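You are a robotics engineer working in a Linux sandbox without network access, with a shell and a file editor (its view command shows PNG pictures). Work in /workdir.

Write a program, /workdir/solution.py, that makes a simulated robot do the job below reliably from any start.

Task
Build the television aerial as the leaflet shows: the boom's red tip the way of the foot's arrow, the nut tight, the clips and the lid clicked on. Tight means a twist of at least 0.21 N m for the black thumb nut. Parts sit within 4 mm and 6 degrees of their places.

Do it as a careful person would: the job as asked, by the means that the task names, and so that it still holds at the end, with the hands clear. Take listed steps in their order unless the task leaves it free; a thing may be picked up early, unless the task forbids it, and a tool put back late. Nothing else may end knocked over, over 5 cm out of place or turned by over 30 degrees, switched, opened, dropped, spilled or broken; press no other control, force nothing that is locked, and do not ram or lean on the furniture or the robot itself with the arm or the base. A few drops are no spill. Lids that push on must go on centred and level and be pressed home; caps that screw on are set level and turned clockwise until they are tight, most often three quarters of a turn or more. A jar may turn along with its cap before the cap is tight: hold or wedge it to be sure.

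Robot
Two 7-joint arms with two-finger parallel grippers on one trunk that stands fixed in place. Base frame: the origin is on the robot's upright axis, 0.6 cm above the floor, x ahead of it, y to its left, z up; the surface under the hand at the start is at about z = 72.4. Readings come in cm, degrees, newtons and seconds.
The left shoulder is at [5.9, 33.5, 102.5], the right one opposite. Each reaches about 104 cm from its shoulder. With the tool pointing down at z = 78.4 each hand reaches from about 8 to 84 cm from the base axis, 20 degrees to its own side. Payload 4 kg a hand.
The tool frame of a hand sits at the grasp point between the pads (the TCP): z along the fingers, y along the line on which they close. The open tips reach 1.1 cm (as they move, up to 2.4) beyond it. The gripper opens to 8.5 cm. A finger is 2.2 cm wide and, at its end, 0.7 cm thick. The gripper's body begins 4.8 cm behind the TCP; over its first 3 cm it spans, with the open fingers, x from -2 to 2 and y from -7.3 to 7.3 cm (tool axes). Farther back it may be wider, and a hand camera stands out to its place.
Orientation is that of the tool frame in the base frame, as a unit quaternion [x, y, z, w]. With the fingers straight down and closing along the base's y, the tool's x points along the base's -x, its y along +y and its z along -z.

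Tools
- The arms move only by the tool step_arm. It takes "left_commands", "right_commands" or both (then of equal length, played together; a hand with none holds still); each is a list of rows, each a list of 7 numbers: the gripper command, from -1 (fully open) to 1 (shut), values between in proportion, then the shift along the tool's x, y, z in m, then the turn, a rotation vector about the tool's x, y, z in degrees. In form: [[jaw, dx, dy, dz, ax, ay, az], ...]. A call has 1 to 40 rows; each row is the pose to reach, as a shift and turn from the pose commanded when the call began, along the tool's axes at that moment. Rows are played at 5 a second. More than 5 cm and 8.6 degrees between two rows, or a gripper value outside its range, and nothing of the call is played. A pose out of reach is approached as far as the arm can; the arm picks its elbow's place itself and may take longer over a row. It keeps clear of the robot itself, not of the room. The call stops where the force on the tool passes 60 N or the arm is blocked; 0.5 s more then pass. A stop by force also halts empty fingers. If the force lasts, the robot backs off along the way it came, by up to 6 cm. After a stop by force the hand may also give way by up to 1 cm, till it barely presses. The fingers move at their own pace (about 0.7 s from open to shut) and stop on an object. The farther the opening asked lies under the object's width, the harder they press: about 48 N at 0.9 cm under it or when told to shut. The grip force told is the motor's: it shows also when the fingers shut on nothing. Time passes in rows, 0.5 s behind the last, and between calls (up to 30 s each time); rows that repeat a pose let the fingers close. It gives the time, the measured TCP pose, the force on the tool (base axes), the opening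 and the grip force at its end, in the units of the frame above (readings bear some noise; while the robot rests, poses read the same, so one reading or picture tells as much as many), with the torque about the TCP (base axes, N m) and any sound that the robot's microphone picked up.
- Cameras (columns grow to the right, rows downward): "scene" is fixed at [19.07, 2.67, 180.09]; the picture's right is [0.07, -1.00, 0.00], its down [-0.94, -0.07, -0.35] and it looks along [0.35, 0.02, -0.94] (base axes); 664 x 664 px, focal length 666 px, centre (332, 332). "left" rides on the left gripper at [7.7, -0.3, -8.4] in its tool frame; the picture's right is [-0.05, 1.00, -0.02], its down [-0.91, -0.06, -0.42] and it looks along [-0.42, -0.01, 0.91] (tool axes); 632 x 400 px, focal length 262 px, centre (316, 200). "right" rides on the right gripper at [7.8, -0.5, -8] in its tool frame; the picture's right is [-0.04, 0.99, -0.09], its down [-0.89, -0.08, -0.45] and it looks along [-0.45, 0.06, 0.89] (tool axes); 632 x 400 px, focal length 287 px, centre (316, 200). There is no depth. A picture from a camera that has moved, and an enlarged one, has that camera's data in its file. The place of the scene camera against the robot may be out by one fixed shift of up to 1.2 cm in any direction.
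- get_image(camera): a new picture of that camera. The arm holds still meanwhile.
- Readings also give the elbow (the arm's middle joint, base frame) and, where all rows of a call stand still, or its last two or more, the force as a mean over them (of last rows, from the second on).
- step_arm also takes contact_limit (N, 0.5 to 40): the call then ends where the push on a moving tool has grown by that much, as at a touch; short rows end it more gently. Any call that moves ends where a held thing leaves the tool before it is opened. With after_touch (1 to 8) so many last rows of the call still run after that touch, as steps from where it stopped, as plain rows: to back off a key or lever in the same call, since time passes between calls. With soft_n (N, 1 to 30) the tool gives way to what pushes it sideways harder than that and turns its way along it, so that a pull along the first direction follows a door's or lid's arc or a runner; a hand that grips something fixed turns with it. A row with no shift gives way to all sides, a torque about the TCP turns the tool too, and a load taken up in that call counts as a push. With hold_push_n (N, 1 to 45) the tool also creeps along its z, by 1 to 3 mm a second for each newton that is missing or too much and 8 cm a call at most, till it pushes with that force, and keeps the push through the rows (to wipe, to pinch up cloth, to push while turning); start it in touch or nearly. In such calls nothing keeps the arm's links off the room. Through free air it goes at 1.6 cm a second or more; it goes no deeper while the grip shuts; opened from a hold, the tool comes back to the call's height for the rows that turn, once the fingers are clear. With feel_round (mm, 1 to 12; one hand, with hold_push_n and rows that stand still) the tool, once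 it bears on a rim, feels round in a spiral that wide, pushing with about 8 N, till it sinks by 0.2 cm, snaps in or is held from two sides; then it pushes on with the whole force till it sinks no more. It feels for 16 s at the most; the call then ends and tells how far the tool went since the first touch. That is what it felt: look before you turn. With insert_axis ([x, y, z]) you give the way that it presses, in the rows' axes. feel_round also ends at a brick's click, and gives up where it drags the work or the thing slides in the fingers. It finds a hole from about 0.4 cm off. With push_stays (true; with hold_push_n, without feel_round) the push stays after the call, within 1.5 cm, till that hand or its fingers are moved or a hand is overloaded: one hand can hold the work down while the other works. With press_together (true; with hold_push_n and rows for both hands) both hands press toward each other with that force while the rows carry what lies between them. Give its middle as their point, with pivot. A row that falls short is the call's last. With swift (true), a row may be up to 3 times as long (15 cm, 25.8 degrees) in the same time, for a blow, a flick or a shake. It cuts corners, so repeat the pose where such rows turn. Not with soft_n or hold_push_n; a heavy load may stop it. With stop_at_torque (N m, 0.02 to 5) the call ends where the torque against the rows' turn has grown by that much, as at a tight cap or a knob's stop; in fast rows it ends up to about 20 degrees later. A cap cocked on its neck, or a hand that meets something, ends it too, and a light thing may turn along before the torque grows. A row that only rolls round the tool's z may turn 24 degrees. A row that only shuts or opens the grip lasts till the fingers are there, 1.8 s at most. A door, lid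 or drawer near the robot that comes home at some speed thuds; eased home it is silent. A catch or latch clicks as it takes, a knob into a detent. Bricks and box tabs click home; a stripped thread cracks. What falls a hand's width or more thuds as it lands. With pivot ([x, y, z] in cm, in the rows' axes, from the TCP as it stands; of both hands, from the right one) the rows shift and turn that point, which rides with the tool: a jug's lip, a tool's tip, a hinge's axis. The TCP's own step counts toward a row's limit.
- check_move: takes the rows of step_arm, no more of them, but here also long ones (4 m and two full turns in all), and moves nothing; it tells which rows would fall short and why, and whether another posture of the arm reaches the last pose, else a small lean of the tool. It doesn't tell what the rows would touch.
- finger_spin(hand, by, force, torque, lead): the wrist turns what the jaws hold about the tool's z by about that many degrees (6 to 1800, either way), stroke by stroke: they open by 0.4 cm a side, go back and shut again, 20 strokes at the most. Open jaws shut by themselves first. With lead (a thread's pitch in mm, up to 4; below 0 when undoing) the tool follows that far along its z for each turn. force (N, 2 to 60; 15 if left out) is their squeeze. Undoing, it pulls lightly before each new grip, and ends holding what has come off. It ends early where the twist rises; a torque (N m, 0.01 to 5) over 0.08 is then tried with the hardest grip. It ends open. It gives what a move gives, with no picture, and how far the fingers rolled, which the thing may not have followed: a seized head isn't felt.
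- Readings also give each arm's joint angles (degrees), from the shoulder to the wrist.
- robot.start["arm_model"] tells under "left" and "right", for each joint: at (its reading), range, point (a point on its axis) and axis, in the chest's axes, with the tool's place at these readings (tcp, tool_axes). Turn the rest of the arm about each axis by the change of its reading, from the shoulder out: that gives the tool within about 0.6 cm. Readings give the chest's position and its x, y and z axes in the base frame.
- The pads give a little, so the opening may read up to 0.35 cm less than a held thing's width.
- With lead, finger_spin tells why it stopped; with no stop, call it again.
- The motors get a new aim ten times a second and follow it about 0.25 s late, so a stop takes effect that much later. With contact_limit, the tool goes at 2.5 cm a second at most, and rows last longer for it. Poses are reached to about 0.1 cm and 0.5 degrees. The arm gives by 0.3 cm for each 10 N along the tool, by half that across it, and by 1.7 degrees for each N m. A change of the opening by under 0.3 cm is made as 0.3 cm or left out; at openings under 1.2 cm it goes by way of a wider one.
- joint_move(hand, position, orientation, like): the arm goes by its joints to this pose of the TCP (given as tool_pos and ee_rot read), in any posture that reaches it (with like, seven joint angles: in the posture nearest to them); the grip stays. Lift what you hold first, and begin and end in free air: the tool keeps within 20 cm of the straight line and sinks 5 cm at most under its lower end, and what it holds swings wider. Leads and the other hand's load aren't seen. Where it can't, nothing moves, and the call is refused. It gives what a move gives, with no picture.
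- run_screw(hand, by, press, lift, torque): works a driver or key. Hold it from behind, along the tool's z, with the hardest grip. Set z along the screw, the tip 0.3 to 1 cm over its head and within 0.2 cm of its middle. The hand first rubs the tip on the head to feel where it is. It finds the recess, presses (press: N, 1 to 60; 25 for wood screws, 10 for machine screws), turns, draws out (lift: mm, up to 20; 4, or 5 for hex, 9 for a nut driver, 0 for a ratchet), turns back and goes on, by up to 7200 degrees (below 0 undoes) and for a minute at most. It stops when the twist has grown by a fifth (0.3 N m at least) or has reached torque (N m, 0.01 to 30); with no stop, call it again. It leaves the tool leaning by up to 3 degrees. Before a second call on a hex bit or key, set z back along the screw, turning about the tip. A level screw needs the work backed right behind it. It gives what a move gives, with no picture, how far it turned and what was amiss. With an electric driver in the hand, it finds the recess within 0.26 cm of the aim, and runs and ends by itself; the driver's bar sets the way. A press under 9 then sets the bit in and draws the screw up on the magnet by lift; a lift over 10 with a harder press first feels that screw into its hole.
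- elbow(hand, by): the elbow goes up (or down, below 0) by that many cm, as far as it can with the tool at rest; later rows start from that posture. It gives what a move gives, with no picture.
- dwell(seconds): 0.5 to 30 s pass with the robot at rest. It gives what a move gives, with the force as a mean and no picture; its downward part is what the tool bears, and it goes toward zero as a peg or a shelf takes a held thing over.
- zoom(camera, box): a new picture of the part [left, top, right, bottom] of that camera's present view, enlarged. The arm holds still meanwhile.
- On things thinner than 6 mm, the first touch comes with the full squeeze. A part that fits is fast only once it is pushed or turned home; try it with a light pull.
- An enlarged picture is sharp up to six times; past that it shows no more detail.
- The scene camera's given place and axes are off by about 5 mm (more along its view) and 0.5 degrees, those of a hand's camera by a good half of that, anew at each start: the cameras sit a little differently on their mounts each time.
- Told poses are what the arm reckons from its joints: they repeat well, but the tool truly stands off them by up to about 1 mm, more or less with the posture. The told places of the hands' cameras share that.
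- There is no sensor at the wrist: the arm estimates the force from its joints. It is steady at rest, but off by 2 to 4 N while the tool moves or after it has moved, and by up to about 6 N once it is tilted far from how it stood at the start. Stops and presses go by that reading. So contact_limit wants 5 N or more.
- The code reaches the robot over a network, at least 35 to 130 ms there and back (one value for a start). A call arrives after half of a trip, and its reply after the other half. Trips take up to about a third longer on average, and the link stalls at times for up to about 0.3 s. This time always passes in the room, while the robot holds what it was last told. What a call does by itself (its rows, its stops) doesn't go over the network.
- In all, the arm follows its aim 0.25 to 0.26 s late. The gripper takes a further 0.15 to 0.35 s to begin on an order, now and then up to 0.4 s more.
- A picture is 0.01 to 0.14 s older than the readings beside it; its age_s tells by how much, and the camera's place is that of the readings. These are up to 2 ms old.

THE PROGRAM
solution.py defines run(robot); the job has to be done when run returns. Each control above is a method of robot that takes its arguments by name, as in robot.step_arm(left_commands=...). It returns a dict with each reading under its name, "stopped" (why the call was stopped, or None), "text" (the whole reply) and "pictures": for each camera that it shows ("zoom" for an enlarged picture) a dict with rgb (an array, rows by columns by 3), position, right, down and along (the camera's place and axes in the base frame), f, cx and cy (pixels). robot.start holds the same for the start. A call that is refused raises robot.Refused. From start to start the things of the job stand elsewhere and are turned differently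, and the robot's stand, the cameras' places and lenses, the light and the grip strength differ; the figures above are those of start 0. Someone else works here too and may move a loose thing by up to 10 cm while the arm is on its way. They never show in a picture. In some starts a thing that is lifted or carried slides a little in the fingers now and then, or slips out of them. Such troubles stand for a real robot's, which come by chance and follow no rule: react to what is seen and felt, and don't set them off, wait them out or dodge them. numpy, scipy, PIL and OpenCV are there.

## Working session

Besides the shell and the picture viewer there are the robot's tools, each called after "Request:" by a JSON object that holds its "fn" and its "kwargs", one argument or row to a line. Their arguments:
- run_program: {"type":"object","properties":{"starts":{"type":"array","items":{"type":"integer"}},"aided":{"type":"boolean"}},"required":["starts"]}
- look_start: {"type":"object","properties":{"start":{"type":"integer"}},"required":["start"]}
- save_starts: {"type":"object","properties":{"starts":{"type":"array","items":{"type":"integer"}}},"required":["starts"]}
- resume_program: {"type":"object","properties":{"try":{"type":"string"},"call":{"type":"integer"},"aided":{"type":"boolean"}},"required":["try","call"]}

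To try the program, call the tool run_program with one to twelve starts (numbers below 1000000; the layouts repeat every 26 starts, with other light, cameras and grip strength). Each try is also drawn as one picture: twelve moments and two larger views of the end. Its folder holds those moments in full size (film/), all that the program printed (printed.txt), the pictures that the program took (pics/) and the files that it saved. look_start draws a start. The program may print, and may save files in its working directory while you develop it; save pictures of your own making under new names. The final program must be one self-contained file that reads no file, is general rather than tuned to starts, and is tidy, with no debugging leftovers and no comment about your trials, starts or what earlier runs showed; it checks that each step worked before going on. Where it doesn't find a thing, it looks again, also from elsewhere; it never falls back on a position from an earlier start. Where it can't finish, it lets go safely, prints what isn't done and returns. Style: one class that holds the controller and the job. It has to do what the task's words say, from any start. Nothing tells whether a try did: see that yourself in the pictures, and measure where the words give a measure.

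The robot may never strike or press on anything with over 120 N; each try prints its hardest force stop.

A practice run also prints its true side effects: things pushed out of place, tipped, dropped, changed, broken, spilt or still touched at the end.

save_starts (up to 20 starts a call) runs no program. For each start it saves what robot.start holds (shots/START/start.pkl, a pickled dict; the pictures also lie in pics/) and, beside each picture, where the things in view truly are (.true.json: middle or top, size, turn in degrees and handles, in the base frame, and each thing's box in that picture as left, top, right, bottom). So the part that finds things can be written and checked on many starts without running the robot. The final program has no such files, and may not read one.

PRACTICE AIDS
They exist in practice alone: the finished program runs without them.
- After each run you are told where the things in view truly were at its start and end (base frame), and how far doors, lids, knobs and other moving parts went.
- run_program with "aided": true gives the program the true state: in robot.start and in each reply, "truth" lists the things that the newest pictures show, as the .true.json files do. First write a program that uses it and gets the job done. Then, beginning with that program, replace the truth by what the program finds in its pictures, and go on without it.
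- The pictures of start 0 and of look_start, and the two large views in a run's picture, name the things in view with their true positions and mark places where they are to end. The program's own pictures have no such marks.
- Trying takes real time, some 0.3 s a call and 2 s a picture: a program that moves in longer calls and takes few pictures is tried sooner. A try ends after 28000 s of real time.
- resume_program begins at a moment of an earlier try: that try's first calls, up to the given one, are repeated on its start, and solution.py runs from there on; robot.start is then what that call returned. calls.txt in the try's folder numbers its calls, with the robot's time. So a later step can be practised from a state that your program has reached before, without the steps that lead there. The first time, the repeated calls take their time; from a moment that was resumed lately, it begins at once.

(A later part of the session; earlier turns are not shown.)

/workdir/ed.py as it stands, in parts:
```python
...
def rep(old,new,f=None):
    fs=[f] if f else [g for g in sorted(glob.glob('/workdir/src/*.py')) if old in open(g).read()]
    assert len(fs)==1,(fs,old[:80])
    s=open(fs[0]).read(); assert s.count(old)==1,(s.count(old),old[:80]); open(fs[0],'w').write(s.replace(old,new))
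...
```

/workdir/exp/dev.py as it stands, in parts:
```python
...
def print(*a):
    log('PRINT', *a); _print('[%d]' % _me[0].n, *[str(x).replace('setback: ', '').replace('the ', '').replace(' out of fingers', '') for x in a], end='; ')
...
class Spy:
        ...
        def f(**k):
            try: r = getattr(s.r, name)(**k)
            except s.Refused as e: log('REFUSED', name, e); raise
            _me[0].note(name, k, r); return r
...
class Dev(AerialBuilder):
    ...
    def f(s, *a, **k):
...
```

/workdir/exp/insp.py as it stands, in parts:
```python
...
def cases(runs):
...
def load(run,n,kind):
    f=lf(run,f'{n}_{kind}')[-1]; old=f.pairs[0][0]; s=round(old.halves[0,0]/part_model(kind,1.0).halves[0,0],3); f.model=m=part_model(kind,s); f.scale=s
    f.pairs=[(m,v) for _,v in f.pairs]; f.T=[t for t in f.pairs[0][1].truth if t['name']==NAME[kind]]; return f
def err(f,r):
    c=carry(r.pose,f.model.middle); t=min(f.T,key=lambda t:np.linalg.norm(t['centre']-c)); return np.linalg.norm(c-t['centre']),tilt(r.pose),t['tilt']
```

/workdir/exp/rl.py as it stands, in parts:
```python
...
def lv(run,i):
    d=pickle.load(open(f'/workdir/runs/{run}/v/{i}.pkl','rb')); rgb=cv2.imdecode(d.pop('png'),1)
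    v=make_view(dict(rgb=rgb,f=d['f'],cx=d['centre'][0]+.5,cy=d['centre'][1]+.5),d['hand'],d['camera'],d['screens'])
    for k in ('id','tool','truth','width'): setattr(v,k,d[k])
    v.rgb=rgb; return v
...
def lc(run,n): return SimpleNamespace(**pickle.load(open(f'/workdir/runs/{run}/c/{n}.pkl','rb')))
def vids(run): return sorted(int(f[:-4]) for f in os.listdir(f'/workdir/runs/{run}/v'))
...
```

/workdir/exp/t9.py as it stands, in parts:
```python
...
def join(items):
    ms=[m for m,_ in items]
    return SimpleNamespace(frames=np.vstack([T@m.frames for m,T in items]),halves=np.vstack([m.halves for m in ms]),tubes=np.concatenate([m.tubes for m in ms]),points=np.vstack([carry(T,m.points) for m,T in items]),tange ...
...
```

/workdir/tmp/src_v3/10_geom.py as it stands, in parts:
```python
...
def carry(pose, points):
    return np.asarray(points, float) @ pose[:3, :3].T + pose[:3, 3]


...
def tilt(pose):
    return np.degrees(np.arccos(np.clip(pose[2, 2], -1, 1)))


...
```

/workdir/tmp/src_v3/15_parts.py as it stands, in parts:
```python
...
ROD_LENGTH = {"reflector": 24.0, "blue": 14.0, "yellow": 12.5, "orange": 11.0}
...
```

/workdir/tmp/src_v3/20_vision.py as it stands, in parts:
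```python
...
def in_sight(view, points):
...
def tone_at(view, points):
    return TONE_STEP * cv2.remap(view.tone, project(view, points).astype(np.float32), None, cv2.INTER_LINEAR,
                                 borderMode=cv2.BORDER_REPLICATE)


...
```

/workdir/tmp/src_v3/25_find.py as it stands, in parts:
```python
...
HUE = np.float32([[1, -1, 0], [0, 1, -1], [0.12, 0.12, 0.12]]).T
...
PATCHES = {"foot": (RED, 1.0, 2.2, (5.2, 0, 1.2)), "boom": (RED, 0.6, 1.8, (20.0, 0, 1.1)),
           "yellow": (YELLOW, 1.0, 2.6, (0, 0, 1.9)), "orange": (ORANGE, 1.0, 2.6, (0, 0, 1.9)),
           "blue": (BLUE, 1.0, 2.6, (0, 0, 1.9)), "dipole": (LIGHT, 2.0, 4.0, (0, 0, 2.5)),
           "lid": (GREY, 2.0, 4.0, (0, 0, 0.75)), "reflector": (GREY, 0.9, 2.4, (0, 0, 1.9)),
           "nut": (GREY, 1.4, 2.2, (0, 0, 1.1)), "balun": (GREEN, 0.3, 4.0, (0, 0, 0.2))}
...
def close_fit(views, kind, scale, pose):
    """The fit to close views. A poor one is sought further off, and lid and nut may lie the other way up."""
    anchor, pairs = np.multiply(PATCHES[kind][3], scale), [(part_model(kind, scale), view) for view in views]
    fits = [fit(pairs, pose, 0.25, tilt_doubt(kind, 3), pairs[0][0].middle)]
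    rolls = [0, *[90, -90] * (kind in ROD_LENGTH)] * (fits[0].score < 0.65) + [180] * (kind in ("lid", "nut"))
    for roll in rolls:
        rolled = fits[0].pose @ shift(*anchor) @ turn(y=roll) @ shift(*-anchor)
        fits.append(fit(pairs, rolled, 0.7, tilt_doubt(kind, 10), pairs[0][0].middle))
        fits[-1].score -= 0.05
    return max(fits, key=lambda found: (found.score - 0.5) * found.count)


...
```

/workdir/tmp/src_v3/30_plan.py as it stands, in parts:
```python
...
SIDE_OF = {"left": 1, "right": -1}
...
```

Request:
{"fn": "run_program", "kwargs": {
  "starts": [13,14,15,16,17,18,19,20,21]
}}

```text
start 13: the program ran to its end; ended at 125 s after 131 calls; force stops 0; side effects: none; picture: runs/022_start13/film.png
truly, at the start (base frame, cm): aerial foot middle [71.5, 4.5, 77.9], turned 82.0 degrees; aerial boom middle [57.4, 2.3, 74.6], turned 85.0 degrees; green balun board middle [65.8, 25.0, 74.4], turned 95.0 degrees; black thumb nut middle [79.9, -23.2, 74.5], turned 98.0 degrees; long reflector rod middle [70.5, 39.0, 75.2], turned 82.0 degrees; folded dipole loop middle [71.1, 32.2, 75.3], turned -79.0 degrees; grey dipole lid middle [75.6, 25.5, 74.3], turned -173.0 degrees; blue director rod middle [58.5, -26.4, 75.2], turned 109.0 degrees; blue director rod middle [69.5, -39.6, 74.2], turned -88.0 degrees; yellow director rod middle [76.9, -32.9, 74.4], turned -84.0 degrees; yellow director rod middle [56.9, -33.2, 75.2], turned -58.0 degrees; orange director rod middle [43.2, -19.5, 73.7], turned -179.0 degrees; orange director rod middle [71.9, -23.5, 74.4], turned 5.0 degrees; green work board middle [68.6, 1.7, 73.2], turned -95.0 degrees
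truly, at the end (base frame, cm): aerial foot middle [71.5, 4.5, 77.9], turned 82.0 degrees; aerial boom middle [57.4, 2.3, 74.6], turned 85.0 degrees; green balun board middle [65.8, 25.0, 74.4], turned 95.0 degrees; black thumb nut middle [79.9, -23.2, 74.5], turned 98.0 degrees; long reflector rod middle [70.5, 39.0, 75.2], turned 82.0 degrees; folded dipole loop middle [71.1, 32.2, 75.3], turned -79.0 degrees; grey dipole lid middle [75.6, 25.5, 74.3], turned -173.0 degrees; blue director rod middle [58.5, -26.4, 75.2], turned 109.0 degrees; blue director rod middle [69.5, -39.6, 74.2], turned -88.0 degrees; yellow director rod middle [76.9, -32.9, 74.4], turned -84.0 degrees; yellow director rod middle [56.9, -33.2, 75.2], turned -58.0 degrees; orange director rod middle [43.2, -19.5, 73.7], turned -179.0 degrees; orange director rod middle [71.9, -23.5, 74.4], turned 5.0 degrees; red valve middle [69.1, 49.7, 77.1], turned -115.0 degrees; black metal valve middle [69.6, 55.8, 76.9], turned -55.0 degrees; tall glass valve middle [75.4, 49.2, 78.8], turned -125.0 degrees
BUG TypeError("can't multiply sequence by non-int of type 'numpy.bool'")
[105] can't multiply sequence by non-int of type 'numpy.bool'; BUG TypeError("can't multiply sequence by non-int of type 'numpy.bool'")
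[109] can't multiply sequence by non-int of type 'numpy.bool'; BUG TypeError("can't multiply sequence by non-int of type 'numpy.bool'")
[113] can't multiply sequence by non-int of type 'numpy.bool'; BUG TypeError("can't multiply sequence by non-int of type 'numpy.bool'")
[117] can't multiply sequence by non-int of type 'numpy.bool'; BUG TypeError("can't multiply sequence by non-int of type 'numpy.bool'")
[121] can't multiply sequence by non-int of type 'numpy.bool'; BUG TypeError("can't multiply sequence by non-int of type 'numpy.bool'")
[125] can't multiply sequence by non-int of type 'numpy.bool'; BUG TypeError("can't multiply sequence by non-int of type 'numpy.bool'")
[129] can't multiply sequence by non-int of type 'numpy.bool'; [129] not done: boom, nut, dipole, reflector, balun, lid, blue, blue, yellow, yellow, orange, orange; end: stage 3 calls 131 t 125.2 cpu 41 MB 390

start 14: the program ran to its end; ended at 183 s after 193 calls; force stops 0; side effects: none; picture: runs/022_start14/film.png
truly, at the start (base frame, cm): aerial foot middle [67.3, -20.2, 78.6], turned -80.0 degrees; aerial boom middle [53.2, -11.4, 75.5], turned 85.0 degrees; green balun board middle [62.0, 4.8, 75.3], turned 71.0 degrees; black thumb nut middle [64.1, -51.1, 75.4], turned -10.0 degrees; long reflector rod middle [73.2, 24.5, 75.3], turned 74.0 degrees; folded dipole loop middle [66.6, 19.4, 76.2], turned -91.0 degrees; grey dipole lid middle [75.7, 8.4, 75.2], turned -8.0 degrees; blue director rod middle [52.5, -46.0, 75.3], turned 34.0 degrees; blue director rod middle [71.9, -45.9, 75.3], turned -83.0 degrees; yellow director rod middle [67.3, -37.4, 76.0], turned -105.0 degrees; yellow director rod middle [38.3, -30.7, 74.5], turned 141.0 degrees; orange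 director rod middle [53.7, -35.9, 76.0], turned 102.0 degrees; orange director rod middle [71.1, -43.5, 76.0], turned 78.0 degrees; green work board middle [64.5, -12.1, 74.1], turned -95.0 degrees
truly, at the end (base frame, cm): aerial foot middle [67.3, -20.2, 78.6], turned -80.0 degrees; aerial boom middle [53.2, -11.4, 75.5], turned 85.0 degrees; green balun board middle [62.0, 4.8, 75.3], turned 71.0 degrees; black thumb nut middle [64.1, -51.1, 75.4], turned -10.0 degrees; long reflector rod middle [73.2, 24.5, 75.3], turned 74.0 degrees; folded dipole loop middle [66.6, 19.4, 76.2], turned -91.0 degrees; grey dipole lid middle [75.7, 8.4, 75.2], turned -8.0 degrees; blue director rod middle [52.5, -46.0, 75.3], turned 34.0 degrees; blue director rod middle [71.9, -45.9, 75.3], turned -83.0 degrees; yellow director rod middle [67.3, -37.4, 76.0], turned -105.0 degrees; yellow director rod middle [38.3, -30.7, 74.5], turned 141.0 degrees; orange director rod middle [53.7, -35.9, 76.0], turned 102.0 degrees; orange director rod middle [71.1, -43.5, 76.0], turned 78.0 degrees; red valve middle [60.9, 35.0, 77.3], turned -141.0 degrees; green work board middle [64.5, -12.1, 74.1], turned -95.0 degrees; black metal valve middle [65.9, 41.9, 77.7], turned -55.0 degrees
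BUG TypeError("can't multiply sequence by non-int of type 'numpy.bool'")
[167] can't multiply sequence by non-int of type 'numpy.bool'; BUG TypeError("can't multiply sequence by non-int of type 'numpy.bool'")
[171] can't multiply sequence by non-int of type 'numpy.bool'; BUG TypeError("can't multiply sequence by non-int of type 'numpy.bool'")
[175] can't multiply sequence by non-int of type 'numpy.bool'; BUG TypeError("can't multiply sequence by non-int of type 'numpy.bool'")
[179] can't multiply sequence by non-int of type 'numpy.bool'; BUG TypeError("can't multiply sequence by non-int of type 'numpy.bool'")
[183] can't multiply sequence by non-int of type 'numpy.bool'; BUG TypeError("can't multiply sequence by non-int of type 'numpy.bool'")
[187] can't multiply sequence by non-int of type 'numpy.bool'; BUG TypeError("can't multiply sequence by non-int of type 'numpy.bool'")
[191] can't multiply sequence by non-int of type 'numpy.bool'; [191] not done: boom, nut, dipole, reflector, balun, lid, blue, blue, yellow, yellow, orange, orange; end: stage 3 calls 193 t 182.5 cpu 70 MB 433

start 15: the program ran to its end; ended at 129 s after 130 calls; force stops 0; side effects: none; picture: runs/022_start15/film.png
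truly, at the start (base frame, cm): aerial foot middle [67.9, 16.5, 78.3], turned 78.0 degrees; aerial boom middle [50.9, 9.0, 75.4], turned 94.0 degrees; green balun board middle [55.1, 35.7, 75.2], turned 142.0 degrees; black thumb nut middle [74.5, -25.3, 75.3], turned -40.0 degrees; long reflector rod middle [58.9, 53.0, 74.9], turned 94.0 degrees; folded dipole loop middle [60.8, 40.9, 76.0], turned -140.0 degrees; grey dipole lid middle [57.5, 6.3, 75.1], turned -26.0 degrees; blue director rod middle [58.7, -16.9, 75.9], turned -105.0 degrees; blue director rod middle [72.1, -21.8, 75.9], turned -92.0 degrees; yellow director rod middle [65.5, -31.0, 74.5], turned 106.0 degrees; yellow director rod middle [55.4, -12.1, 75.9], turned 96.0 degrees; orange director rod middle [54.6, -22.8, 75.9], turned -88.0 degrees; orange director rod middle [74.6, -12.2, 75.2], turned 41.0 degrees; green work board middle [62.1, 12.2, 74.1], turned -86.0 degrees
truly, at the end (base frame, cm): aerial foot middle [67.9, 16.5, 78.3], turned 78.0 degrees; aerial boom middle [50.9, 9.0, 75.4], turned 94.0 degrees; green balun board middle [55.1, 35.7, 75.2], turned 142.0 degrees; black thumb nut middle [74.5, -25.3, 75.3], turned -40.0 degrees; long reflector rod middle [58.9, 53.0, 74.9], turned 94.0 degrees; folded dipole loop middle [60.8, 40.9, 76.0], turned -140.0 degrees; grey dipole lid middle [57.5, 6.3, 75.1], turned -26.0 degrees; blue director rod middle [58.7, -16.9, 75.9], turned -105.0 degrees; blue director rod middle [72.1, -21.8, 75.9], turned -92.0 degrees; yellow director rod middle [65.5, -31.0, 74.5], turned 106.0 degrees; yellow director rod middle [55.4, -12.1, 75.9], turned 96.0 degrees; orange director rod middle [54.6, -22.8, 75.9], turned -88.0 degrees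; orange director rod middle [74.6, -12.2, 75.2], turned 41.0 degrees; red valve middle [55.6, 59.9, 77.8], turned -106.0 degrees; tall glass valve middle [61.7, 60.3, 79.5], turned -116.0 degrees; black metal valve middle [55.2, 65.8, 77.6], turned -46.0 degrees
BUG TypeError("can't multiply sequence by non-int of type 'numpy.bool'")
[104] can't multiply sequence by non-int of type 'numpy.bool'; BUG TypeError("can't multiply sequence by non-int of type 'numpy.bool'")
[108] can't multiply sequence by non-int of type 'numpy.bool'; BUG TypeError("can't multiply sequence by non-int of type 'numpy.bool'")
[112] can't multiply sequence by non-int of type 'numpy.bool'; BUG TypeError("can't multiply sequence by non-int of type 'numpy.bool'")
[116] can't multiply sequence by non-int of type 'numpy.bool'; BUG TypeError("can't multiply sequence by non-int of type 'numpy.bool'")
[120] can't multiply sequence by non-int of type 'numpy.bool'; BUG TypeError("can't multiply sequence by non-int of type 'numpy.bool'")
[124] can't multiply sequence by non-int of type 'numpy.bool'; BUG TypeError("can't multiply sequence by non-int of type 'numpy.bool'")
[128] can't multiply sequence by non-int of type 'numpy.bool'; [128] not done: boom, nut, dipole, reflector, balun, lid, blue, blue, yellow, yellow, orange, orange; end: stage 3 calls 130 t 129.1 cpu 38 MB 406

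start 16: the program ran to its end; ended at 122 s after 131 calls; force stops 0; side effects: none; picture: runs/022_start16/film.png
truly, at the start (base frame, cm): aerial foot middle [71.1, 4.0, 78.5], turned 170.0 degrees; aerial boom middle [58.2, -0.2, 75.6], turned 87.0 degrees; green balun board middle [68.9, 20.7, 75.4], turned -18.0 degrees; black thumb nut middle [62.3, -15.4, 75.6], turned 122.0 degrees; long reflector rod middle [71.6, 35.1, 76.1], turned 73.0 degrees; folded dipole loop middle [70.5, 28.4, 76.3], turned -102.0 degrees; grey dipole lid middle [75.3, 21.4, 75.3], turned 103.0 degrees; blue director rod middle [58.6, -23.9, 76.1], turned 84.0 degrees; blue director rod middle [62.7, -39.7, 75.5], turned -142.0 degrees; yellow director rod middle [58.1, -29.3, 76.1], turned -108.0 degrees; yellow director rod middle [77.1, -32.3, 75.5], turned 126.0 degrees; orange director rod middle [73.8, -23.7, 76.1], turned 177.0 degrees; orange director rod middle [78.7, -44.3, 74.8], turned -35.0 degrees; green work board middle [69.2, -0.4, 74.3], turned -93.0 degrees; red valve middle [68.6, 47.9, 77.9], turned -113.0 degrees; tall glass valve middle [74.5, 47.6, 79.5], turned -123.0 degrees
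truly, at the end (base frame, cm): aerial foot middle [71.1, 4.0, 78.5], turned 170.0 degrees; aerial boom middle [58.2, -0.2, 75.6], turned 87.0 degrees; green balun board middle [68.9, 20.7, 75.4], turned -18.0 degrees; black thumb nut middle [62.3, -15.4, 75.6], turned 122.0 degrees; long reflector rod middle [71.6, 35.1, 76.1], turned 73.0 degrees; folded dipole loop middle [70.5, 28.4, 76.3], turned -102.0 degrees; grey dipole lid middle [75.3, 21.4, 75.3], turned 103.0 degrees; blue director rod middle [58.6, -23.9, 76.1], turned 84.0 degrees; blue director rod middle [62.7, -39.7, 75.5], turned -142.0 degrees; yellow director rod middle [58.1, -29.3, 76.1], turned -108.0 degrees; yellow director rod middle [77.1, -32.3, 75.5], turned 126.0 degrees; orange director rod middle [73.8, -23.7, 76.1], turned 177.0 degrees; orange director rod middle [78.7, -44.3, 74.8], turned -35.0 degrees; red valve middle [68.6, 47.9, 77.9], turned -113.0 degrees; black metal valve middle [68.9, 53.7, 77.7], turned -53.0 degrees; green work board middle [69.2, -0.4, 74.3], turned -93.0 degrees
BUG TypeError("can't multiply sequence by non-int of type 'numpy.bool'")
[105] can't multiply sequence by non-int of type 'numpy.bool'; BUG TypeError("can't multiply sequence by non-int of type 'numpy.bool'")
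[109] can't multiply sequence by non-int of type 'numpy.bool'; BUG TypeError("can't multiply sequence by non-int of type 'numpy.bool'")
[113] can't multiply sequence by non-int of type 'numpy.bool'; BUG TypeError("can't multiply sequence by non-int of type 'numpy.bool'")
[117] can't multiply sequence by non-int of type 'numpy.bool'; BUG TypeError("can't multiply sequence by non-int of type 'numpy.bool'")
[121] can't multiply sequence by non-int of type 'numpy.bool'; BUG TypeError("can't multiply sequence by non-int of type 'numpy.bool'")
[125] can't multiply sequence by non-int of type 'numpy.bool'; BUG TypeError("can't multiply sequence by non-int of type 'numpy.bool'")
[129] can't multiply sequence by non-int of type 'numpy.bool'; [129] not done: boom, nut, dipole, reflector, balun, lid, blue, blue, yellow, yellow, orange, orange; end: stage 3 calls 131 t 122.0 cpu 34 MB 444

start 17: the program ran to its end; ended at 172 s after 193 calls; force stops 0; side effects: none; picture: runs/022_start17/film.png
truly, at the start (base frame, cm): aerial foot middle [63.7, -9.9, 77.4], turned -60.0 degrees; aerial boom middle [51.8, -6.7, 74.3], turned 84.0 degrees; green balun board middle [66.4, 35.2, 73.8], turned -127.0 degrees; black thumb nut middle [73.1, -32.1, 74.2], turned 82.0 degrees; long reflector rod middle [68.4, 28.6, 74.8], turned -99.0 degrees; folded dipole loop middle [65.9, 21.9, 75.0], turned -109.0 degrees; grey dipole lid middle [60.6, 10.9, 74.0], turned -81.0 degrees; blue director rod middle [50.4, -33.3, 74.1], turned 81.0 degrees; blue director rod middle [68.1, -34.1, 74.8], turned -93.0 degrees; yellow director rod middle [71.3, -50.2, 73.4], turned -93.0 degrees; yellow director rod middle [52.9, -44.4, 74.1], turned -146.0 degrees;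 orange director rod middle [38.8, -23.9, 73.3], turned -63.0 degrees; orange director rod middle [67.6, -39.5, 74.8], turned -94.0 degrees; green work board middle [63.5, -6.0, 72.9], turned -96.0 degrees; tall glass valve middle [71.1, 41.4, 78.4], turned -126.0 degrees
truly, at the end (base frame, cm): aerial foot middle [63.7, -9.9, 77.4], turned -60.0 degrees; aerial boom middle [51.8, -6.7, 74.3], turned 84.0 degrees; green balun board middle [66.4, 35.2, 73.8], turned -127.0 degrees; black thumb nut middle [73.1, -32.1, 74.2], turned 82.0 degrees; long reflector rod middle [68.4, 28.6, 74.8], turned -99.0 degrees; folded dipole loop middle [65.9, 21.9, 75.0], turned -109.0 degrees; grey dipole lid middle [60.6, 10.9, 74.0], turned -81.0 degrees; blue director rod middle [50.4, -33.3, 74.1], turned 81.0 degrees; blue director rod middle [68.1, -34.1, 74.8], turned -93.0 degrees; yellow director rod middle [71.3, -50.2, 73.4], turned -93.0 degrees; yellow director rod middle [52.9, -44.4, 74.1], turned -146.0 degrees; orange director rod middle [38.8, -23.9, 73.3], turned -63.0 degrees; orange director rod middle [67.6, -39.5, 74.8], turned -94.0 degrees; red valve middle [60.0, 46.5, 76.1], turned -170.0 degrees; black metal valve middle [65.5, 48.1, 76.5], turned -56.0 degrees; gold valve middle [66.1, 54.1, 76.7], turned -86.0 degrees
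BUG TypeError("can't multiply sequence by non-int of type 'numpy.bool'")
[167] can't multiply sequence by non-int of type 'numpy.bool'; BUG TypeError("can't multiply sequence by non-int of type 'numpy.bool'")
[171] can't multiply sequence by non-int of type 'numpy.bool'; BUG TypeError("can't multiply sequence by non-int of type 'numpy.bool'")
[175] can't multiply sequence by non-int of type 'numpy.bool'; BUG TypeError("can't multiply sequence by non-int of type 'numpy.bool'")
[179] can't multiply sequence by non-int of type 'numpy.bool'; BUG TypeError("can't multiply sequence by non-int of type 'numpy.bool'")
[183] can't multiply sequence by non-int of type 'numpy.bool'; BUG TypeError("can't multiply sequence by non-int of type 'numpy.bool'")
[187] can't multiply sequence by non-int of type 'numpy.bool'; BUG TypeError("can't multiply sequence by non-int of type 'numpy.bool'")
[191] can't multiply sequence by non-int of type 'numpy.bool'; [191] not done: boom, nut, dipole, reflector, balun, lid, blue, blue, yellow, yellow, orange, orange; end: stage 3 calls 193 t 172.4 cpu 69 MB 471

start 18: the program ran to its end; ended at 129 s after 131 calls; force stops 0; side effects: none; picture: runs/022_start18/film.png
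truly, at the start (base frame, cm): aerial foot middle [71.4, 6.8, 76.7], turned -86.0 degrees; aerial boom middle [52.5, -1.5, 73.8], turned 86.0 degrees; green balun board middle [58.1, 14.3, 73.6], turned -23.0 degrees; black thumb nut middle [57.8, -17.5, 73.7], turned -5.0 degrees; long reflector rod middle [65.4, 33.7, 74.3], turned -103.0 degrees; folded dipole loop middle [65.4, 29.3, 74.4], turned -100.0 degrees; grey dipole lid middle [68.8, 19.4, 73.5], turned 83.0 degrees; blue director rod middle [54.4, -28.8, 74.3], turned -33.0 degrees; blue director rod middle [65.3, -37.8, 74.3], turned -71.0 degrees; yellow director rod middle [72.6, -30.0, 73.6], turned 43.0 degrees; yellow director rod middle [45.6, -19.3, 73.3], turned 169.0 degrees; orange director rod middle [43.1, -42.5, 72.8], turned 19.0 degrees; orange director rod middle [73.3, -44.6, 72.8], turned -54.0 degrees; green work board middle [63.2, -1.4, 72.5], turned -95.0 degrees
truly, at the end (base frame, cm): aerial foot middle [71.4, 6.8, 76.7], turned -86.0 degrees; aerial boom middle [52.5, -1.5, 73.8], turned 86.0 degrees; green balun board middle [58.1, 14.3, 73.6], turned -23.0 degrees; black thumb nut middle [57.8, -17.5, 73.7], turned -5.0 degrees; long reflector rod middle [65.4, 33.7, 74.3], turned -103.0 degrees; folded dipole loop middle [65.4, 29.3, 74.4], turned -100.0 degrees; grey dipole lid middle [68.8, 19.4, 73.5], turned 83.0 degrees; blue director rod middle [54.4, -28.8, 74.3], turned -33.0 degrees; blue director rod middle [65.3, -37.8, 74.3], turned -71.0 degrees; yellow director rod middle [72.6, -30.0, 73.6], turned 43.0 degrees; yellow director rod middle [45.6, -19.3, 73.3], turned 169.0 degrees; orange director rod middle [43.1, -42.5, 72.8], turned 19.0 degrees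; orange director rod middle [73.3, -44.6, 72.8], turned -54.0 degrees; red valve middle [63.7, 46.8, 76.2], turned -115.0 degrees; black metal valve middle [64.2, 52.6, 76.0], turned -55.0 degrees; tall glass valve middle [69.8, 46.3, 77.8], turned -125.0 degrees
BUG TypeError("can't multiply sequence by non-int of type 'numpy.bool'")
[105] can't multiply sequence by non-int of type 'numpy.bool'; BUG TypeError("can't multiply sequence by non-int of type 'numpy.bool'")
[109] can't multiply sequence by non-int of type 'numpy.bool'; BUG TypeError("can't multiply sequence by non-int of type 'numpy.bool'")
[113] can't multiply sequence by non-int of type 'numpy.bool'; BUG TypeError("can't multiply sequence by non-int of type 'numpy.bool'")
[117] can't multiply sequence by non-int of type 'numpy.bool'; BUG TypeError("can't multiply sequence by non-int of type 'numpy.bool'")
[121] can't multiply sequence by non-int of type 'numpy.bool'; BUG TypeError("can't multiply sequence by non-int of type 'numpy.bool'")
[125] can't multiply sequence by non-int of type 'numpy.bool'; BUG TypeError("can't multiply sequence by non-int of type 'numpy.bool'")
[129] can't multiply sequence by non-int of type 'numpy.bool'; [129] not done: boom, nut, dipole, reflector, balun, lid, blue, blue, yellow, yellow, orange, orange; end: stage 3 calls 131 t 129.1 cpu 72 MB 423

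start 19: the program ran to its end; ended at 121 s after 130 calls; force stops 0; side effects: none; picture: runs/022_start19/film.png
truly, at the start (base frame, cm): aerial foot middle [74.0, 14.4, 76.7], turned -149.0 degrees; aerial boom middle [59.2, 13.5, 73.7], turned 98.0 degrees; green balun board middle [63.4, 32.7, 73.5], turned -127.0 degrees; black thumb nut middle [66.3, -4.6, 73.7], turned 91.0 degrees; long reflector rod middle [77.3, 55.3, 73.6], turned -73.0 degrees; folded dipole loop middle [68.4, 46.3, 74.4], turned 109.0 degrees; grey dipole lid middle [72.5, 38.8, 73.4], turned 44.0 degrees; blue director rod middle [66.9, -12.8, 74.2], turned 94.0 degrees; blue director rod middle [77.7, -21.1, 73.6], turned -105.0 degrees; yellow director rod middle [67.0, -27.7, 72.9], turned -63.0 degrees; yellow director rod middle [63.7, -9.4, 74.2], turned -73.0 degrees; orange director rod middle [66.0, -21.3, 74.2], turned -82.0 degrees; orange director rod middle [84.2, -15.2, 73.6], turned -87.0 degrees; green work board middle [69.9, 15.6, 72.4], turned -85.0 degrees
truly, at the end (base frame, cm): aerial foot middle [74.0, 14.4, 76.7], turned -149.0 degrees; aerial boom middle [59.2, 13.5, 73.7], turned 98.0 degrees; green balun board middle [63.4, 32.7, 73.5], turned -127.0 degrees; black thumb nut middle [66.3, -4.6, 73.7], turned 91.0 degrees; long reflector rod middle [77.3, 55.3, 73.6], turned -73.0 degrees; folded dipole loop middle [68.4, 46.3, 74.4], turned 109.0 degrees; grey dipole lid middle [72.5, 38.8, 73.4], turned 44.0 degrees; blue director rod middle [66.9, -12.8, 74.2], turned 94.0 degrees; blue director rod middle [77.7, -21.1, 73.6], turned -105.0 degrees; yellow director rod middle [67.0, -27.7, 72.9], turned -63.0 degrees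; yellow director rod middle [63.7, -9.4, 74.2], turned -73.0 degrees; orange director rod middle [66.0, -21.3, 74.2], turned -82.0 degrees; orange director rod middle [84.2, -15.2, 73.6], turned -87.0 degrees; red valve middle [62.0, 63.1, 76.2], turned -105.0 degrees; tall glass valve middle [68.1, 63.7, 77.9], turned -115.0 degrees
BUG TypeError("can't multiply sequence by non-int of type 'numpy.bool'")
[104] can't multiply sequence by non-int of type 'numpy.bool'; BUG TypeError("can't multiply sequence by non-int of type 'numpy.bool'")
[108] can't multiply sequence by non-int of type 'numpy.bool'; BUG TypeError("can't multiply sequence by non-int of type 'numpy.bool'")
[112] can't multiply sequence by non-int of type 'numpy.bool'; BUG TypeError("can't multiply sequence by non-int of type 'numpy.bool'")
[116] can't multiply sequence by non-int of type 'numpy.bool'; BUG TypeError("can't multiply sequence by non-int of type 'numpy.bool'")
[120] can't multiply sequence by non-int of type 'numpy.bool'; BUG TypeError("can't multiply sequence by non-int of type 'numpy.bool'")
[124] can't multiply sequence by non-int of type 'numpy.bool'; BUG TypeError("can't multiply sequence by non-int of type 'numpy.bool'")
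[128] can't multiply sequence by non-int of type 'numpy.bool'; [128] not done: boom, nut, dipole, reflector, balun, lid, blue, blue, yellow, yellow, orange, orange; end: stage 3 calls 130 t 120.6 cpu 66 MB 388

start 20: the program ran to its end; ended at 132 s after 131 calls; force stops 0; side effects: none; picture: runs/022_start20/film.png
truly, at the start (base frame, cm): aerial foot middle [70.4, 12.5, 76.9], turned 144.0 degrees; aerial boom middle [53.9, 8.9, 73.9], turned 95.0 degrees; green balun board middle [57.6, 31.5, 73.7], turned -14.0 degrees; black thumb nut middle [62.4, -8.5, 73.8], turned -154.0 degrees; long reflector rod middle [61.4, 49.2, 74.4], turned 104.0 degrees; folded dipole loop middle [59.8, 41.4, 74.6], turned 82.0 degrees; grey dipole lid middle [67.4, 32.8, 73.6], turned 118.0 degrees; blue director rod middle [45.1, -12.4, 72.9], turned 20.0 degrees; blue director rod middle [81.5, -27.8, 73.7], turned -38.0 degrees; yellow director rod middle [73.2, -30.4, 73.7], turned -85.0 degrees; yellow director rod middle [53.1, -34.2, 72.9], turned 84.0 degrees; orange director rod middle [58.3, -14.5, 73.7], turned 156.0 degrees; orange director rod middle [76.6, -21.8, 74.4], turned -79.0 degrees; green work board middle [65.0, 10.2, 72.6], turned -85.0 degrees; aerial leaflet middle [91.5, 10.5, 84.6], turned -84.0 degrees
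truly, at the end (base frame, cm): aerial foot middle [70.4, 12.5, 76.9], turned 144.0 degrees; aerial boom middle [53.9, 8.9, 73.9], turned 95.0 degrees; green balun board middle [57.6, 31.5, 73.7], turned -14.0 degrees; black thumb nut middle [62.4, -8.5, 73.8], turned -154.0 degrees; long reflector rod middle [61.4, 49.2, 74.4], turned 104.0 degrees; folded dipole loop middle [59.8, 41.4, 74.6], turned 82.0 degrees; grey dipole lid middle [67.4, 32.8, 73.6], turned 118.0 degrees; blue director rod middle [45.1, -12.4, 72.9], turned 20.0 degrees; blue director rod middle [81.5, -27.8, 73.7], turned -38.0 degrees; yellow director rod middle [73.2, -30.4, 73.7], turned -85.0 degrees; yellow director rod middle [53.1, -34.2, 72.9], turned 84.0 degrees; orange director rod middle [58.3, -14.5, 73.7], turned 156.0 degrees; orange director rod middle [76.6, -21.8, 74.4], turned -79.0 degrees; red valve middle [57.2, 57.9, 76.3], turned -105.0 degrees; tall glass valve middle [63.3, 58.4, 78.0], turned -115.0 degrees; black metal valve middle [56.7, 63.9, 76.1], turned -45.0 degrees
BUG TypeError("can't multiply sequence by non-int of type 'numpy.bool'")
[105] can't multiply sequence by non-int of type 'numpy.bool'; BUG TypeError("can't multiply sequence by non-int of type 'numpy.bool'")
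[109] can't multiply sequence by non-int of type 'numpy.bool'; BUG TypeError("can't multiply sequence by non-int of type 'numpy.bool'")
[113] can't multiply sequence by non-int of type 'numpy.bool'; BUG TypeError("can't multiply sequence by non-int of type 'numpy.bool'")
[117] can't multiply sequence by non-int of type 'numpy.bool'; BUG TypeError("can't multiply sequence by non-int of type 'numpy.bool'")
[121] can't multiply sequence by non-int of type 'numpy.bool'; BUG TypeError("can't multiply sequence by non-int of type 'numpy.bool'")
[125] can't multiply sequence by non-int of type 'numpy.bool'; BUG TypeError("can't multiply sequence by non-int of type 'numpy.bool'")
[129] can't multiply sequence by non-int of type 'numpy.bool'; [129] not done: boom, nut, dipole, reflector, balun, lid, blue, blue, yellow, yellow, orange, orange; end: stage 3 calls 131 t 131.6 cpu 35 MB 357

start 21: the program ran to its end; ended at 129 s after 130 calls; force stops 0; side effects: none; picture: runs/022_start21/film.png
truly, at the start (base frame, cm): aerial foot middle [70.8, 10.3, 77.4], turned -55.0 degrees; aerial boom middle [55.9, 10.6, 74.1], turned 94.0 degrees; green balun board middle [60.4, 33.9, 73.9], turned -145.0 degrees; black thumb nut middle [60.8, 22.9, 74.0], turned 132.0 degrees; long reflector rod middle [68.4, 51.4, 74.7], turned -85.0 degrees; folded dipole loop middle [64.1, 43.8, 74.8], turned 95.0 degrees; grey dipole lid middle [67.8, 37.1, 73.8], turned -178.0 degrees; blue director rod middle [61.0, -16.1, 74.7], turned -79.0 degrees; blue director rod middle [86.3, -27.8, 73.2], turned -69.0 degrees; yellow director rod middle [80.2, -13.3, 73.9], turned -98.0 degrees; yellow director rod middle [57.9, -27.3, 73.9], turned -115.0 degrees;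 orange director rod middle [63.4, -11.7, 74.7], turned 106.0 degrees; orange director rod middle [60.2, -3.7, 73.9], turned 4.0 degrees; red valve middle [59.2, 60.2, 76.6], turned -105.0 degrees; tall glass valve middle [65.6, 60.8, 78.3], turned -115.0 degrees; black metal valve middle [53.7, 66.3, 75.8], turned -42.0 degrees
truly, at the end (base frame, cm): aerial foot middle [70.8, 10.3, 77.4], turned -55.0 degrees; aerial boom middle [55.9, 10.6, 74.1], turned 94.0 degrees; green balun board middle [60.4, 33.9, 73.9], turned -145.0 degrees; black thumb nut middle [60.8, 22.9, 74.0], turned 132.0 degrees; long reflector rod middle [68.4, 51.4, 74.7], turned -85.0 degrees; folded dipole loop middle [64.1, 43.8, 74.8], turned 95.0 degrees; grey dipole lid middle [67.8, 37.1, 73.8], turned -178.0 degrees; blue director rod middle [61.0, -16.1, 74.7], turned -79.0 degrees; blue director rod middle [86.3, -27.8, 73.2], turned -69.0 degrees; yellow director rod middle [80.2, -13.3, 73.9], turned -98.0 degrees; yellow director rod middle [57.9, -27.3, 73.9], turned -115.0 degrees; orange director rod middle [63.4, -11.7, 74.7], turned 106.0 degrees; orange director rod middle [60.2, -3.7, 73.9], turned 4.0 degrees; red valve middle [59.2, 60.2, 76.6], turned -105.0 degrees; black metal valve middle [53.7, 66.3, 75.8], turned -42.0 degrees; tall glass valve middle [65.6, 60.8, 78.3], turned -115.0 degrees
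BUG TypeError("can't multiply sequence by non-int of type 'numpy.bool'")
[104] can't multiply sequence by non-int of type 'numpy.bool'; BUG TypeError("can't multiply sequence by non-int of type 'numpy.bool'")
[108] can't multiply sequence by non-int of type 'numpy.bool'; BUG TypeError("can't multiply sequence by non-int of type 'numpy.bool'")
[112] can't multiply sequence by non-int of type 'numpy.bool'; BUG TypeError("can't multiply sequence by non-int of type 'numpy.bool'")
[116] can't multiply sequence by non-int of type 'numpy.bool'; BUG TypeError("can't multiply sequence by non-int of type 'numpy.bool'")
[120] can't multiply sequence by non-int of type 'numpy.bool'; BUG TypeError("can't multiply sequence by non-int of type 'numpy.bool'")
[124] can't multiply sequence by non-int of type 'numpy.bool'; BUG TypeError("can't multiply sequence by non-int of type 'numpy.bool'")
[128] can't multiply sequence by non-int of type 'numpy.bool'; [128] not done: boom, nut, dipole, reflector, balun, lid, blue, blue, yellow, yellow, orange, orange; end: stage 3 calls 130 t 129.4 cpu 57 MB 339
```

```bash
cd /workdir && python3 - <<'E'
from ed import *
rep('''    rolls = [0, *[90, -90] * (kind in ROD_LENGTH)] * (fits[0].score < 0.65) + [180] * (kind in ("lid", "nut"))
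''','''    rolls = [180] if kind in ("lid", "nut") else []
    if fits[0].score < 0.65:
        rolls += [0, 90, -90] if kind in ROD_LENGTH else [0]
''')
E
cd exp && export OMP_NUM_THREADS=1 && cat > q.py <<'E'
from insp import *
runs=sorted(os.path.basename(r) for r in glob.glob('/workdir/runs/02[01]_*')+glob.glob('/workdir/runs/018_*'))[int(sys.argv[1])::2]
for run,n,kind in cases(runs):
    try: f=load(run,n,kind)
    except Exception as e: continue
    if not f.T: continue
    r=close_fit([v for _,v in f.pairs],kind,f.scale,f.pose); e=err(f,r); e0=err(f,f.r)
    if abs(e[0]-e0[0])>.05 and min(e[0],e0[0])<2 or abs(e[1]-e0[1])>5: print(run[:3],run[9:],n,kind,'%.2f e%.2f t%.0f/%d ->'%(f.r.score,*e0),'%.2f e%.2f t%.0f/%d'%(r.score,*e))
E
python3 q.py 0 & cd /workdir/exp; OMP_NUM_THREADS=1 python3 q.py 1; wait; cd ..; for s in 13 14 15 16 17 18 19 20 21; do echo -n "$s: "; grep " find " runs/022_start$s/log.txt | sed -E 's/.* find ([a-z]+) \[.*\] \{\} /\1 /; s/ cpu.*//; s/[a-z]+ ([a-z]{3})[a-z]*([PT])\(([0-9]+\.[0-9])[0-9] (-?[0-9]+\.[0-9])[0-9] [0-9.]+ y[-0-9.]+ ([tl][-0-9]+).*/\1\2 \3,\4 \5;/' | tr '\n' ' '; echo; done
```

```text
021 59 524 blue 0.61 e1.33 t7/109 -> 0.71 e0.08 t111/109
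021 59 606 blue 0.54 e1.41 t9/109 -> 0.72 e0.04 t110/109
021 59 785 orange 0.59 e0.34 t89/72 -> 0.74 e0.08 t71/72
021 61 195 nut 0.37 e15.08 t3/180 -> 0.40 e15.25 t16/180
021 61 555 blue 0.65 e0.17 t89/90 -> 0.64 e0.07 t87/90
021 55 406 lid 0.89 e0.04 t180/0 -> 0.84 e0.04 t0/0
021 55 474 lid 0.81 e0.19 t175/180 -> 0.83 e0.23 t180/180
021 58 543 yellow 0.33 e0.71 t1/10 -> 0.36 e1.48 t4/10
021 60 281 dipole 0.52 e1.29 t4/0 -> 0.62 e0.14 t2/0
021 60 375 reflector 0.52 e1.18 t4/0 -> 0.62 e0.19 t8/0
021 60 482 balun 0.59 e1.00 t2/0 -> 0.88 e0.13 t0/0
021 60 490 balun 0.58 e1.05 t4/0 -> 0.86 e0.14 t0/0
021 60 530 lid 0.56 e0.96 t1/0 -> 0.82 e0.12 t13/0
021 60 636 blue 0.50 e0.65 t85/87 -> 0.63 e0.04 t86/87
021 60 756 yellow 0.47 e0.76 t85/87 -> 0.69 e0.09 t89/87
13: booP 57.2,2.0 t0; yelP 56.8,-33.1 t0; yelP 76.7,-31.0 t92; oraP 70.1,-23.7 t91; oraP 44.6,-19.6 t91; bluP 69.2,-38.1 t99; bluP 58.4,-26.4 t1; dipP 70.8,32.2 t1; lidP 75.5,25.4 t0; refP 70.2,39.0 t1; nutP 79.7,-23.3 t1; balP 65.6,25.1 t0; 
14: booP 53.1,-11.7 t0; yelP 39.3,-31.6 t89; yelP 67.1,-37.3 t0; oraP 71.0,-43.4 t0; oraP 53.6,-35.8 t0; bluP 51.2,-46.8 t90; blue NONE dipP 66.7,19.3 t1; lidP 75.5,8.5 t0; refP 72.7,23.2 t89; nutP 64.0,-51.0 t0; balP 62.0,4.7 t0; bluP 72.0,-48.8 t84; 
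15: booP 50.9,8.7 t0; yelP 55.2,-12.1 t1; yelP 66.0,-32.3 t92; oraP 54.7,-22.8 t1; oraP 73.5,-13.2 t91; bluP 72.2,-21.8 t0; bluP 58.7,-16.9 t1; dipP 60.8,40.9 t2; lidP 57.4,6.2 t0; refP 58.5,54.3 t76; nutP 74.4,-25.3 t0; balP 55.0,35.6 t0; 
16: booP 58.2,-0.4 t0; yelP 77.8,-33.5 t93; yelP 58.0,-29.4 t0; oraP 73.7,-23.8 t0; oraP 77.9,-45.6 t91; bluP 58.6,-24.0 t1; bluP 63.8,-39.0 t90; dipP 70.4,28.4 t0; lidP 75.2,21.3 t0; refP 71.5,35.0 t0; nutP 62.3,-15.4 t0; balP 68.9,20.7 t0; 
17: booP 51.6,-6.9 t0; yelP 54.2,-44.5 t89; yelP 37.7,-22.6 t90; oraP 67.5,-39.6 t0; orange NONE bluP 50.0,-34.8 t91; bluP 67.9,-34.2 t0; dipP 65.9,22.0 t1; lidP 60.4,10.8 t2; refP 68.3,28.4 t0; nutP 72.9,-32.2 t0; balP 66.3,35.0 t11; orange NONE 
18: booP 52.3,-1.7 t0; yelP 72.1,-30.7 t91; yelP 47.0,-19.5 t100; oraP 41.7,-42.9 t91; oraP 72.4,-43.3 t92; bluP 65.2,-37.7 t1; bluP 54.2,-28.7 t0; dipP 65.3,29.3 t1; lidP 68.7,19.4 t1; refP 65.1,33.8 t1; nutP 58.1,-17.4 t0; balP 58.1,14.3 t1; 
19: booP 59.2,13.2 t0; yelP 68.2,-27.2 t89; yelP 63.7,-9.4 t3; oraP 65.7,-21.2 t0; oraP 84.2,-13.6 t92; bluP 78.1,-19.5 t92; bluP 67.0,-12.7 t2; dipP 68.4,46.4 t1; lidP 72.4,38.9 t0; refP 77.5,56.8 t90; nutP 66.4,-4.5 t0; balP 63.4,32.7 t0; 
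20: booP 54.0,8.5 t0; yelP 71.8,-30.7 t88; yelP 53.0,-35.7 t93; oraP 76.6,-21.7 t0; oraP 59.8,-15.0 t90; bluP 80.4,-26.9 t85; bluP 43.8,-12.9 t90; dipP 59.7,41.3 t0; lidP 67.3,32.7 t1; refP 61.4,49.1 t1; nutP 62.4,-8.5 t0; balP 57.5,31.3 t0; 
21: booP 55.9,10.2 t0; yelP 59.4,-26.6 t91; yelP 80.4,-11.6 t92; oraP 63.3,-11.5 t0; oraP 58.5,-3.6 t88; bluP 85.7,-26.2 t91; bluP 61.0,-16.0 t0; dipP 64.2,43.7 t0; lidP 67.8,37.1 t0; refP 68.4,51.3 t0; nutP 60.7,22.9 t0; balP 60.5,33.9 t0; 
```

```bash
cd /workdir/exp && cat stock.py; export OMP_NUM_THREADS=1; cat > q.py <<'E'
from rl import *
import re
runs=sorted(glob.glob('/workdir/runs/02[012]_*')+glob.glob('/workdir/runs/018_*'))
for run in map(os.path.basename,runs):
    cs=sorted(int(f[:-4]) for f in os.listdir(f'/workdir/runs/{run}/c')); n=[c for c in cs if c>95]
    if not n: continue
    c=lc(run,n[0]); V=[lv(run,i) for i in vids(run) if 42<i<=102]; out=[]
    for p in c.parts:
        if p.kind in('yellow','orange') and p.known:
            pt=carry(p.pose,np.multiply(PATCHES[p.kind][3],c.scale)); T=[tone_at(v,pt[None,None])[0,0] for v in V if v.hand=='right' and in_sight(v,pt[None])[0]]
            if not T: continue
            r,y,_=np.median(T,0)@HUE; out.append('%s %.2f/%.2f=%.2f'%(p.kind[0],r,y,r/y))
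    print(run[:3],run[9:],' | '.join(out))
E
python3 q.py
```

```text
"""replay take_stock from the views kept by a run: stock.py 018_1 ..."""
from rl import *
import resource,re
exec(compile(open('/workdir/exp/dev.py').read(),'dev','exec'))
def replay(run):
    os.makedirs('/workdir/tmp/stock',exist_ok=True); os.chdir('/workdir/tmp/stock'); _me.clear(); _log[:]=[sys.stdout]
    cs=sorted(int(f[:-4]) for f in os.listdir(f'/workdir/runs/{run}/c'))
    c=next(c for c in map(lambda n:lc(run,n),cs) if c.stage==2)
    b=Dev.__new__(Dev); vars(b).update(vars(c)); b.depth=0; b.last={'time':0}; _me.append(b)
    ids=[i for i in vids(run) if i>c.n][:10]
    def survey(o=0):
        V=[lv(run,i) for i in ids]; b.truth=[t for v in V[::-1] for t in (v.truth or [])]
        for v in V: del v.rgb
        return V
    b.survey=survey; b.take_stock(); return b
if __name__=='__main__':
    for a in sys.argv[1:]:
        replay(a.replace('_','_start')); _print('rss',resource.getrusage(0).ru_maxrss//1024,'cpu',time.process_time())
018 1 y 0.21/1.24=0.17 | y 0.20/1.20=0.16 | o 0.62/0.38=1.61 | o 0.65/0.36=1.81
018 11 y 0.22/1.43=0.15 | y 0.22/1.53=0.14 | o 0.65/0.65=1.00 | o 0.62/0.60=1.03
018 5 y 0.20/1.07=0.19 | y 0.19/0.96=0.20 | o 0.59/0.48=1.22 | o 0.66/0.71=0.92
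018 6 y 0.19/1.40=0.13 | y 0.19/1.25=0.15 | o 0.54/0.55=0.98 | o 0.60/0.61=0.98
018 9 y 0.09/1.41=0.06 | y 0.08/1.26=0.06 | o 0.55/0.68=0.81 | o 0.59/0.97=0.61
020 0 y 0.16/1.21=0.13 | y 0.10/1.13=0.09 | o 0.55/0.65=0.86 | o 0.62/0.75=0.84
020 10 y 0.24/1.19=0.20 | y 0.24/1.47=0.16 | o 0.73/0.81=0.89 | o 0.78/1.12=0.70
020 11 y 0.21/1.44=0.15 | y 0.20/0.97=0.20 | o 0.59/0.65=0.91 | o 0.62/0.60=1.03
020 12 y 0.08/0.99=0.08 | y 0.08/1.04=0.07 | o 0.44/0.72=0.61 | o 0.48/0.90=0.54
020 2 y 0.22/1.17=0.18 | y 0.21/1.01=0.21 | o 0.53/0.43=1.24 | o 0.58/0.44=1.30
020 3 y 0.26/1.42=0.18 | y 0.25/0.82=0.30 | o 0.69/0.32=2.12 | o 0.70/0.40=1.78
020 4 y 0.17/1.04=0.16 | y 0.18/0.93=0.19 | o 0.55/0.52=1.06 | o 0.59/0.58=1.02
020 7 y 0.22/1.00=0.22 | y 0.23/1.46=0.15 | o 0.63/0.56=1.14 | o 0.68/0.69=0.99
020 8 y 0.26/1.06=0.24 | y 0.24/0.81=0.30 | o 0.56/0.30=1.87 | o 0.67/0.41=1.64
021 53 y 0.04/1.08=0.03 | y 0.03/1.06=0.03 | o 0.44/0.45=0.98 | o 0.42/0.45=0.93
021 55 y 0.25/1.44=0.18 | y 0.22/0.90=0.25 | o 0.59/0.48=1.23 | o 0.66/0.57=1.15
021 57 y 0.18/1.42=0.13 | y 0.16/1.28=0.13 | o 0.62/0.61=1.03 | o 0.71/1.10=0.65
021 58 y 0.19/1.08=0.17 | y 0.20/1.21=0.17 | o 0.56/0.65=0.87 | o 0.56/0.62=0.89
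021 59 y 0.15/1.07=0.14 | y 0.14/0.84=0.16 | o 0.49/0.54=0.91 | o 0.54/0.60=0.90
021 60 y 0.34/0.98=0.35 | y 0.31/0.84=0.37 | o 0.71/0.19=3.75 | o 0.76/0.29=2.63
021 61 y 0.14/1.16=0.12 | y 0.15/0.83=0.18 | o 0.58/0.55=1.05 | o 0.62/0.76=0.82
021 62 y 0.06/1.40=0.04 | y 0.08/1.12=0.07 | o 0.52/1.18=0.44 | o 0.55/1.47=0.37
022 13 y 0.10/1.15=0.09 | y 0.11/1.08=0.10 | o 0.42/0.55=0.76 | o 0.43/0.61=0.70
022 14 y 0.24/0.89=0.27 | y 0.23/0.77=0.31 | o 0.65/0.40=1.63 | o 0.64/0.33=1.98
022 15 y 0.24/0.86=0.28 | y 0.23/1.06=0.22 | o 0.68/0.46=1.49 | o 0.63/0.49=1.29
022 16 y 0.20/1.12=0.18 | y 0.20/1.02=0.19 | o 0.63/0.56=1.12 | o 0.65/0.78=0.84
022 17 y 0.08/1.50=0.06 | y 0.52/0.85=0.61 | o 0.54/1.02=0.53
022 18 y 0.23/1.12=0.20 | y 0.25/1.21=0.20 | o 0.74/0.66=1.13 | o 0.75/0.60=1.24
022 19 y 0.12/1.67=0.07 | y 0.08/0.96=0.08 | o 0.48/0.82=0.58 | o 0.46/0.75=0.61
022 20 y 0.27/1.63=0.17 | y 0.26/1.36=0.19 | o 0.74/0.60=1.22 | o 0.70/0.50=1.39
022 21 y 0.20/0.96=0.21 | y 0.15/0.73=0.21 | o 0.49/0.32=1.54 | o 0.48/0.29=1.66
```

```bash
cd /workdir/exp && export OMP_NUM_THREADS=1; cat > q.py <<'E'
from rl import *
import re
runs=sorted(glob.glob('/workdir/runs/02[012]_*')+glob.glob('/workdir/runs/018_*')); D=[]
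for run in map(os.path.basename,runs):
    cs=sorted(int(f[:-4]) for f in os.listdir(f'/workdir/runs/{run}/c')); n=[c for c in cs if c>95]
    if not n: continue
    c=lc(run,n[0]); V=[lv(run,i) for i in vids(run) if 42<i<=102]
    g=carry(c.board.pose,np.array([(x,y,0) for x in np.linspace(-13,13,20) for y in np.linspace(-38,38,50)]))
    for h in SIDE_OF:
        own=[v for v in V if v.hand==h]
        G=np.median(np.vstack([tone_at(v,g[None])[0][in_sight(v,g)] for v in own]),0)
        for p in c.parts:
            if p.kind in ROD_LENGTH and p.known:
                pt=carry(p.pose,np.multiply(PATCHES[p.kind][3],c.scale))
                for v in own:
                    if in_sight(v,pt[None])[0]: D.append((run,h,v.id,p.kind,pt,tone_at(v,pt[None,None])[0,0],G,tilt(p.pose),np.linalg.norm(pt-v.eye)))
pickle.dump(D,open('/workdir/tmp/D.pkl','wb'))
for d in D:
    if d[0]=='022_start17' and d[3] in('yellow','orange'): print(d[1],d[2],d[3],d[4],d[5]@HUE,d[6]@HUE,round(d[8]))
E
python3 q.py
```

```text
left 83 yellow [ 38.66 -24.35  73.09] [0.55 1.31 0.47] [-0.23  0.12  0.54] 60
right 46 yellow [ 52.32 -44.44  74.11] [0.09 1.57 0.52] [-0.22  0.03  0.47] 49
right 52 yellow [ 52.32 -44.44  74.11] [0.09 1.61 0.49] [-0.22  0.03  0.47] 55
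right 64 yellow [ 52.32 -44.44  74.11] [0.08 1.5  0.51] [-0.22  0.03  0.47] 50
right 70 yellow [ 52.32 -44.44  74.11] [0.09 1.36 0.52] [-0.22  0.03  0.47] 44
right 46 yellow [ 38.66 -24.35  73.09] [0.52 0.79 0.53] [-0.22  0.03  0.47] 42
right 70 yellow [ 38.66 -24.35  73.09] [0.52 0.91 0.47] [-0.22  0.03  0.47] 46
right 52 orange [ 67.51 -39.61  75.15] [0.53 0.98 0.31] [-0.22  0.03  0.47] 51
right 58 orange [ 67.51 -39.61  75.15] [0.58 1.16 0.35] [-0.22  0.03  0.47] 51
right 64 orange [ 67.51 -39.61  75.15] [0.51 0.9  0.47] [-0.22  0.03  0.47] 42
right 70 orange [ 67.51 -39.61  75.15] [0.5  0.92 0.5 ] [-0.22  0.03  0.47] 41
```

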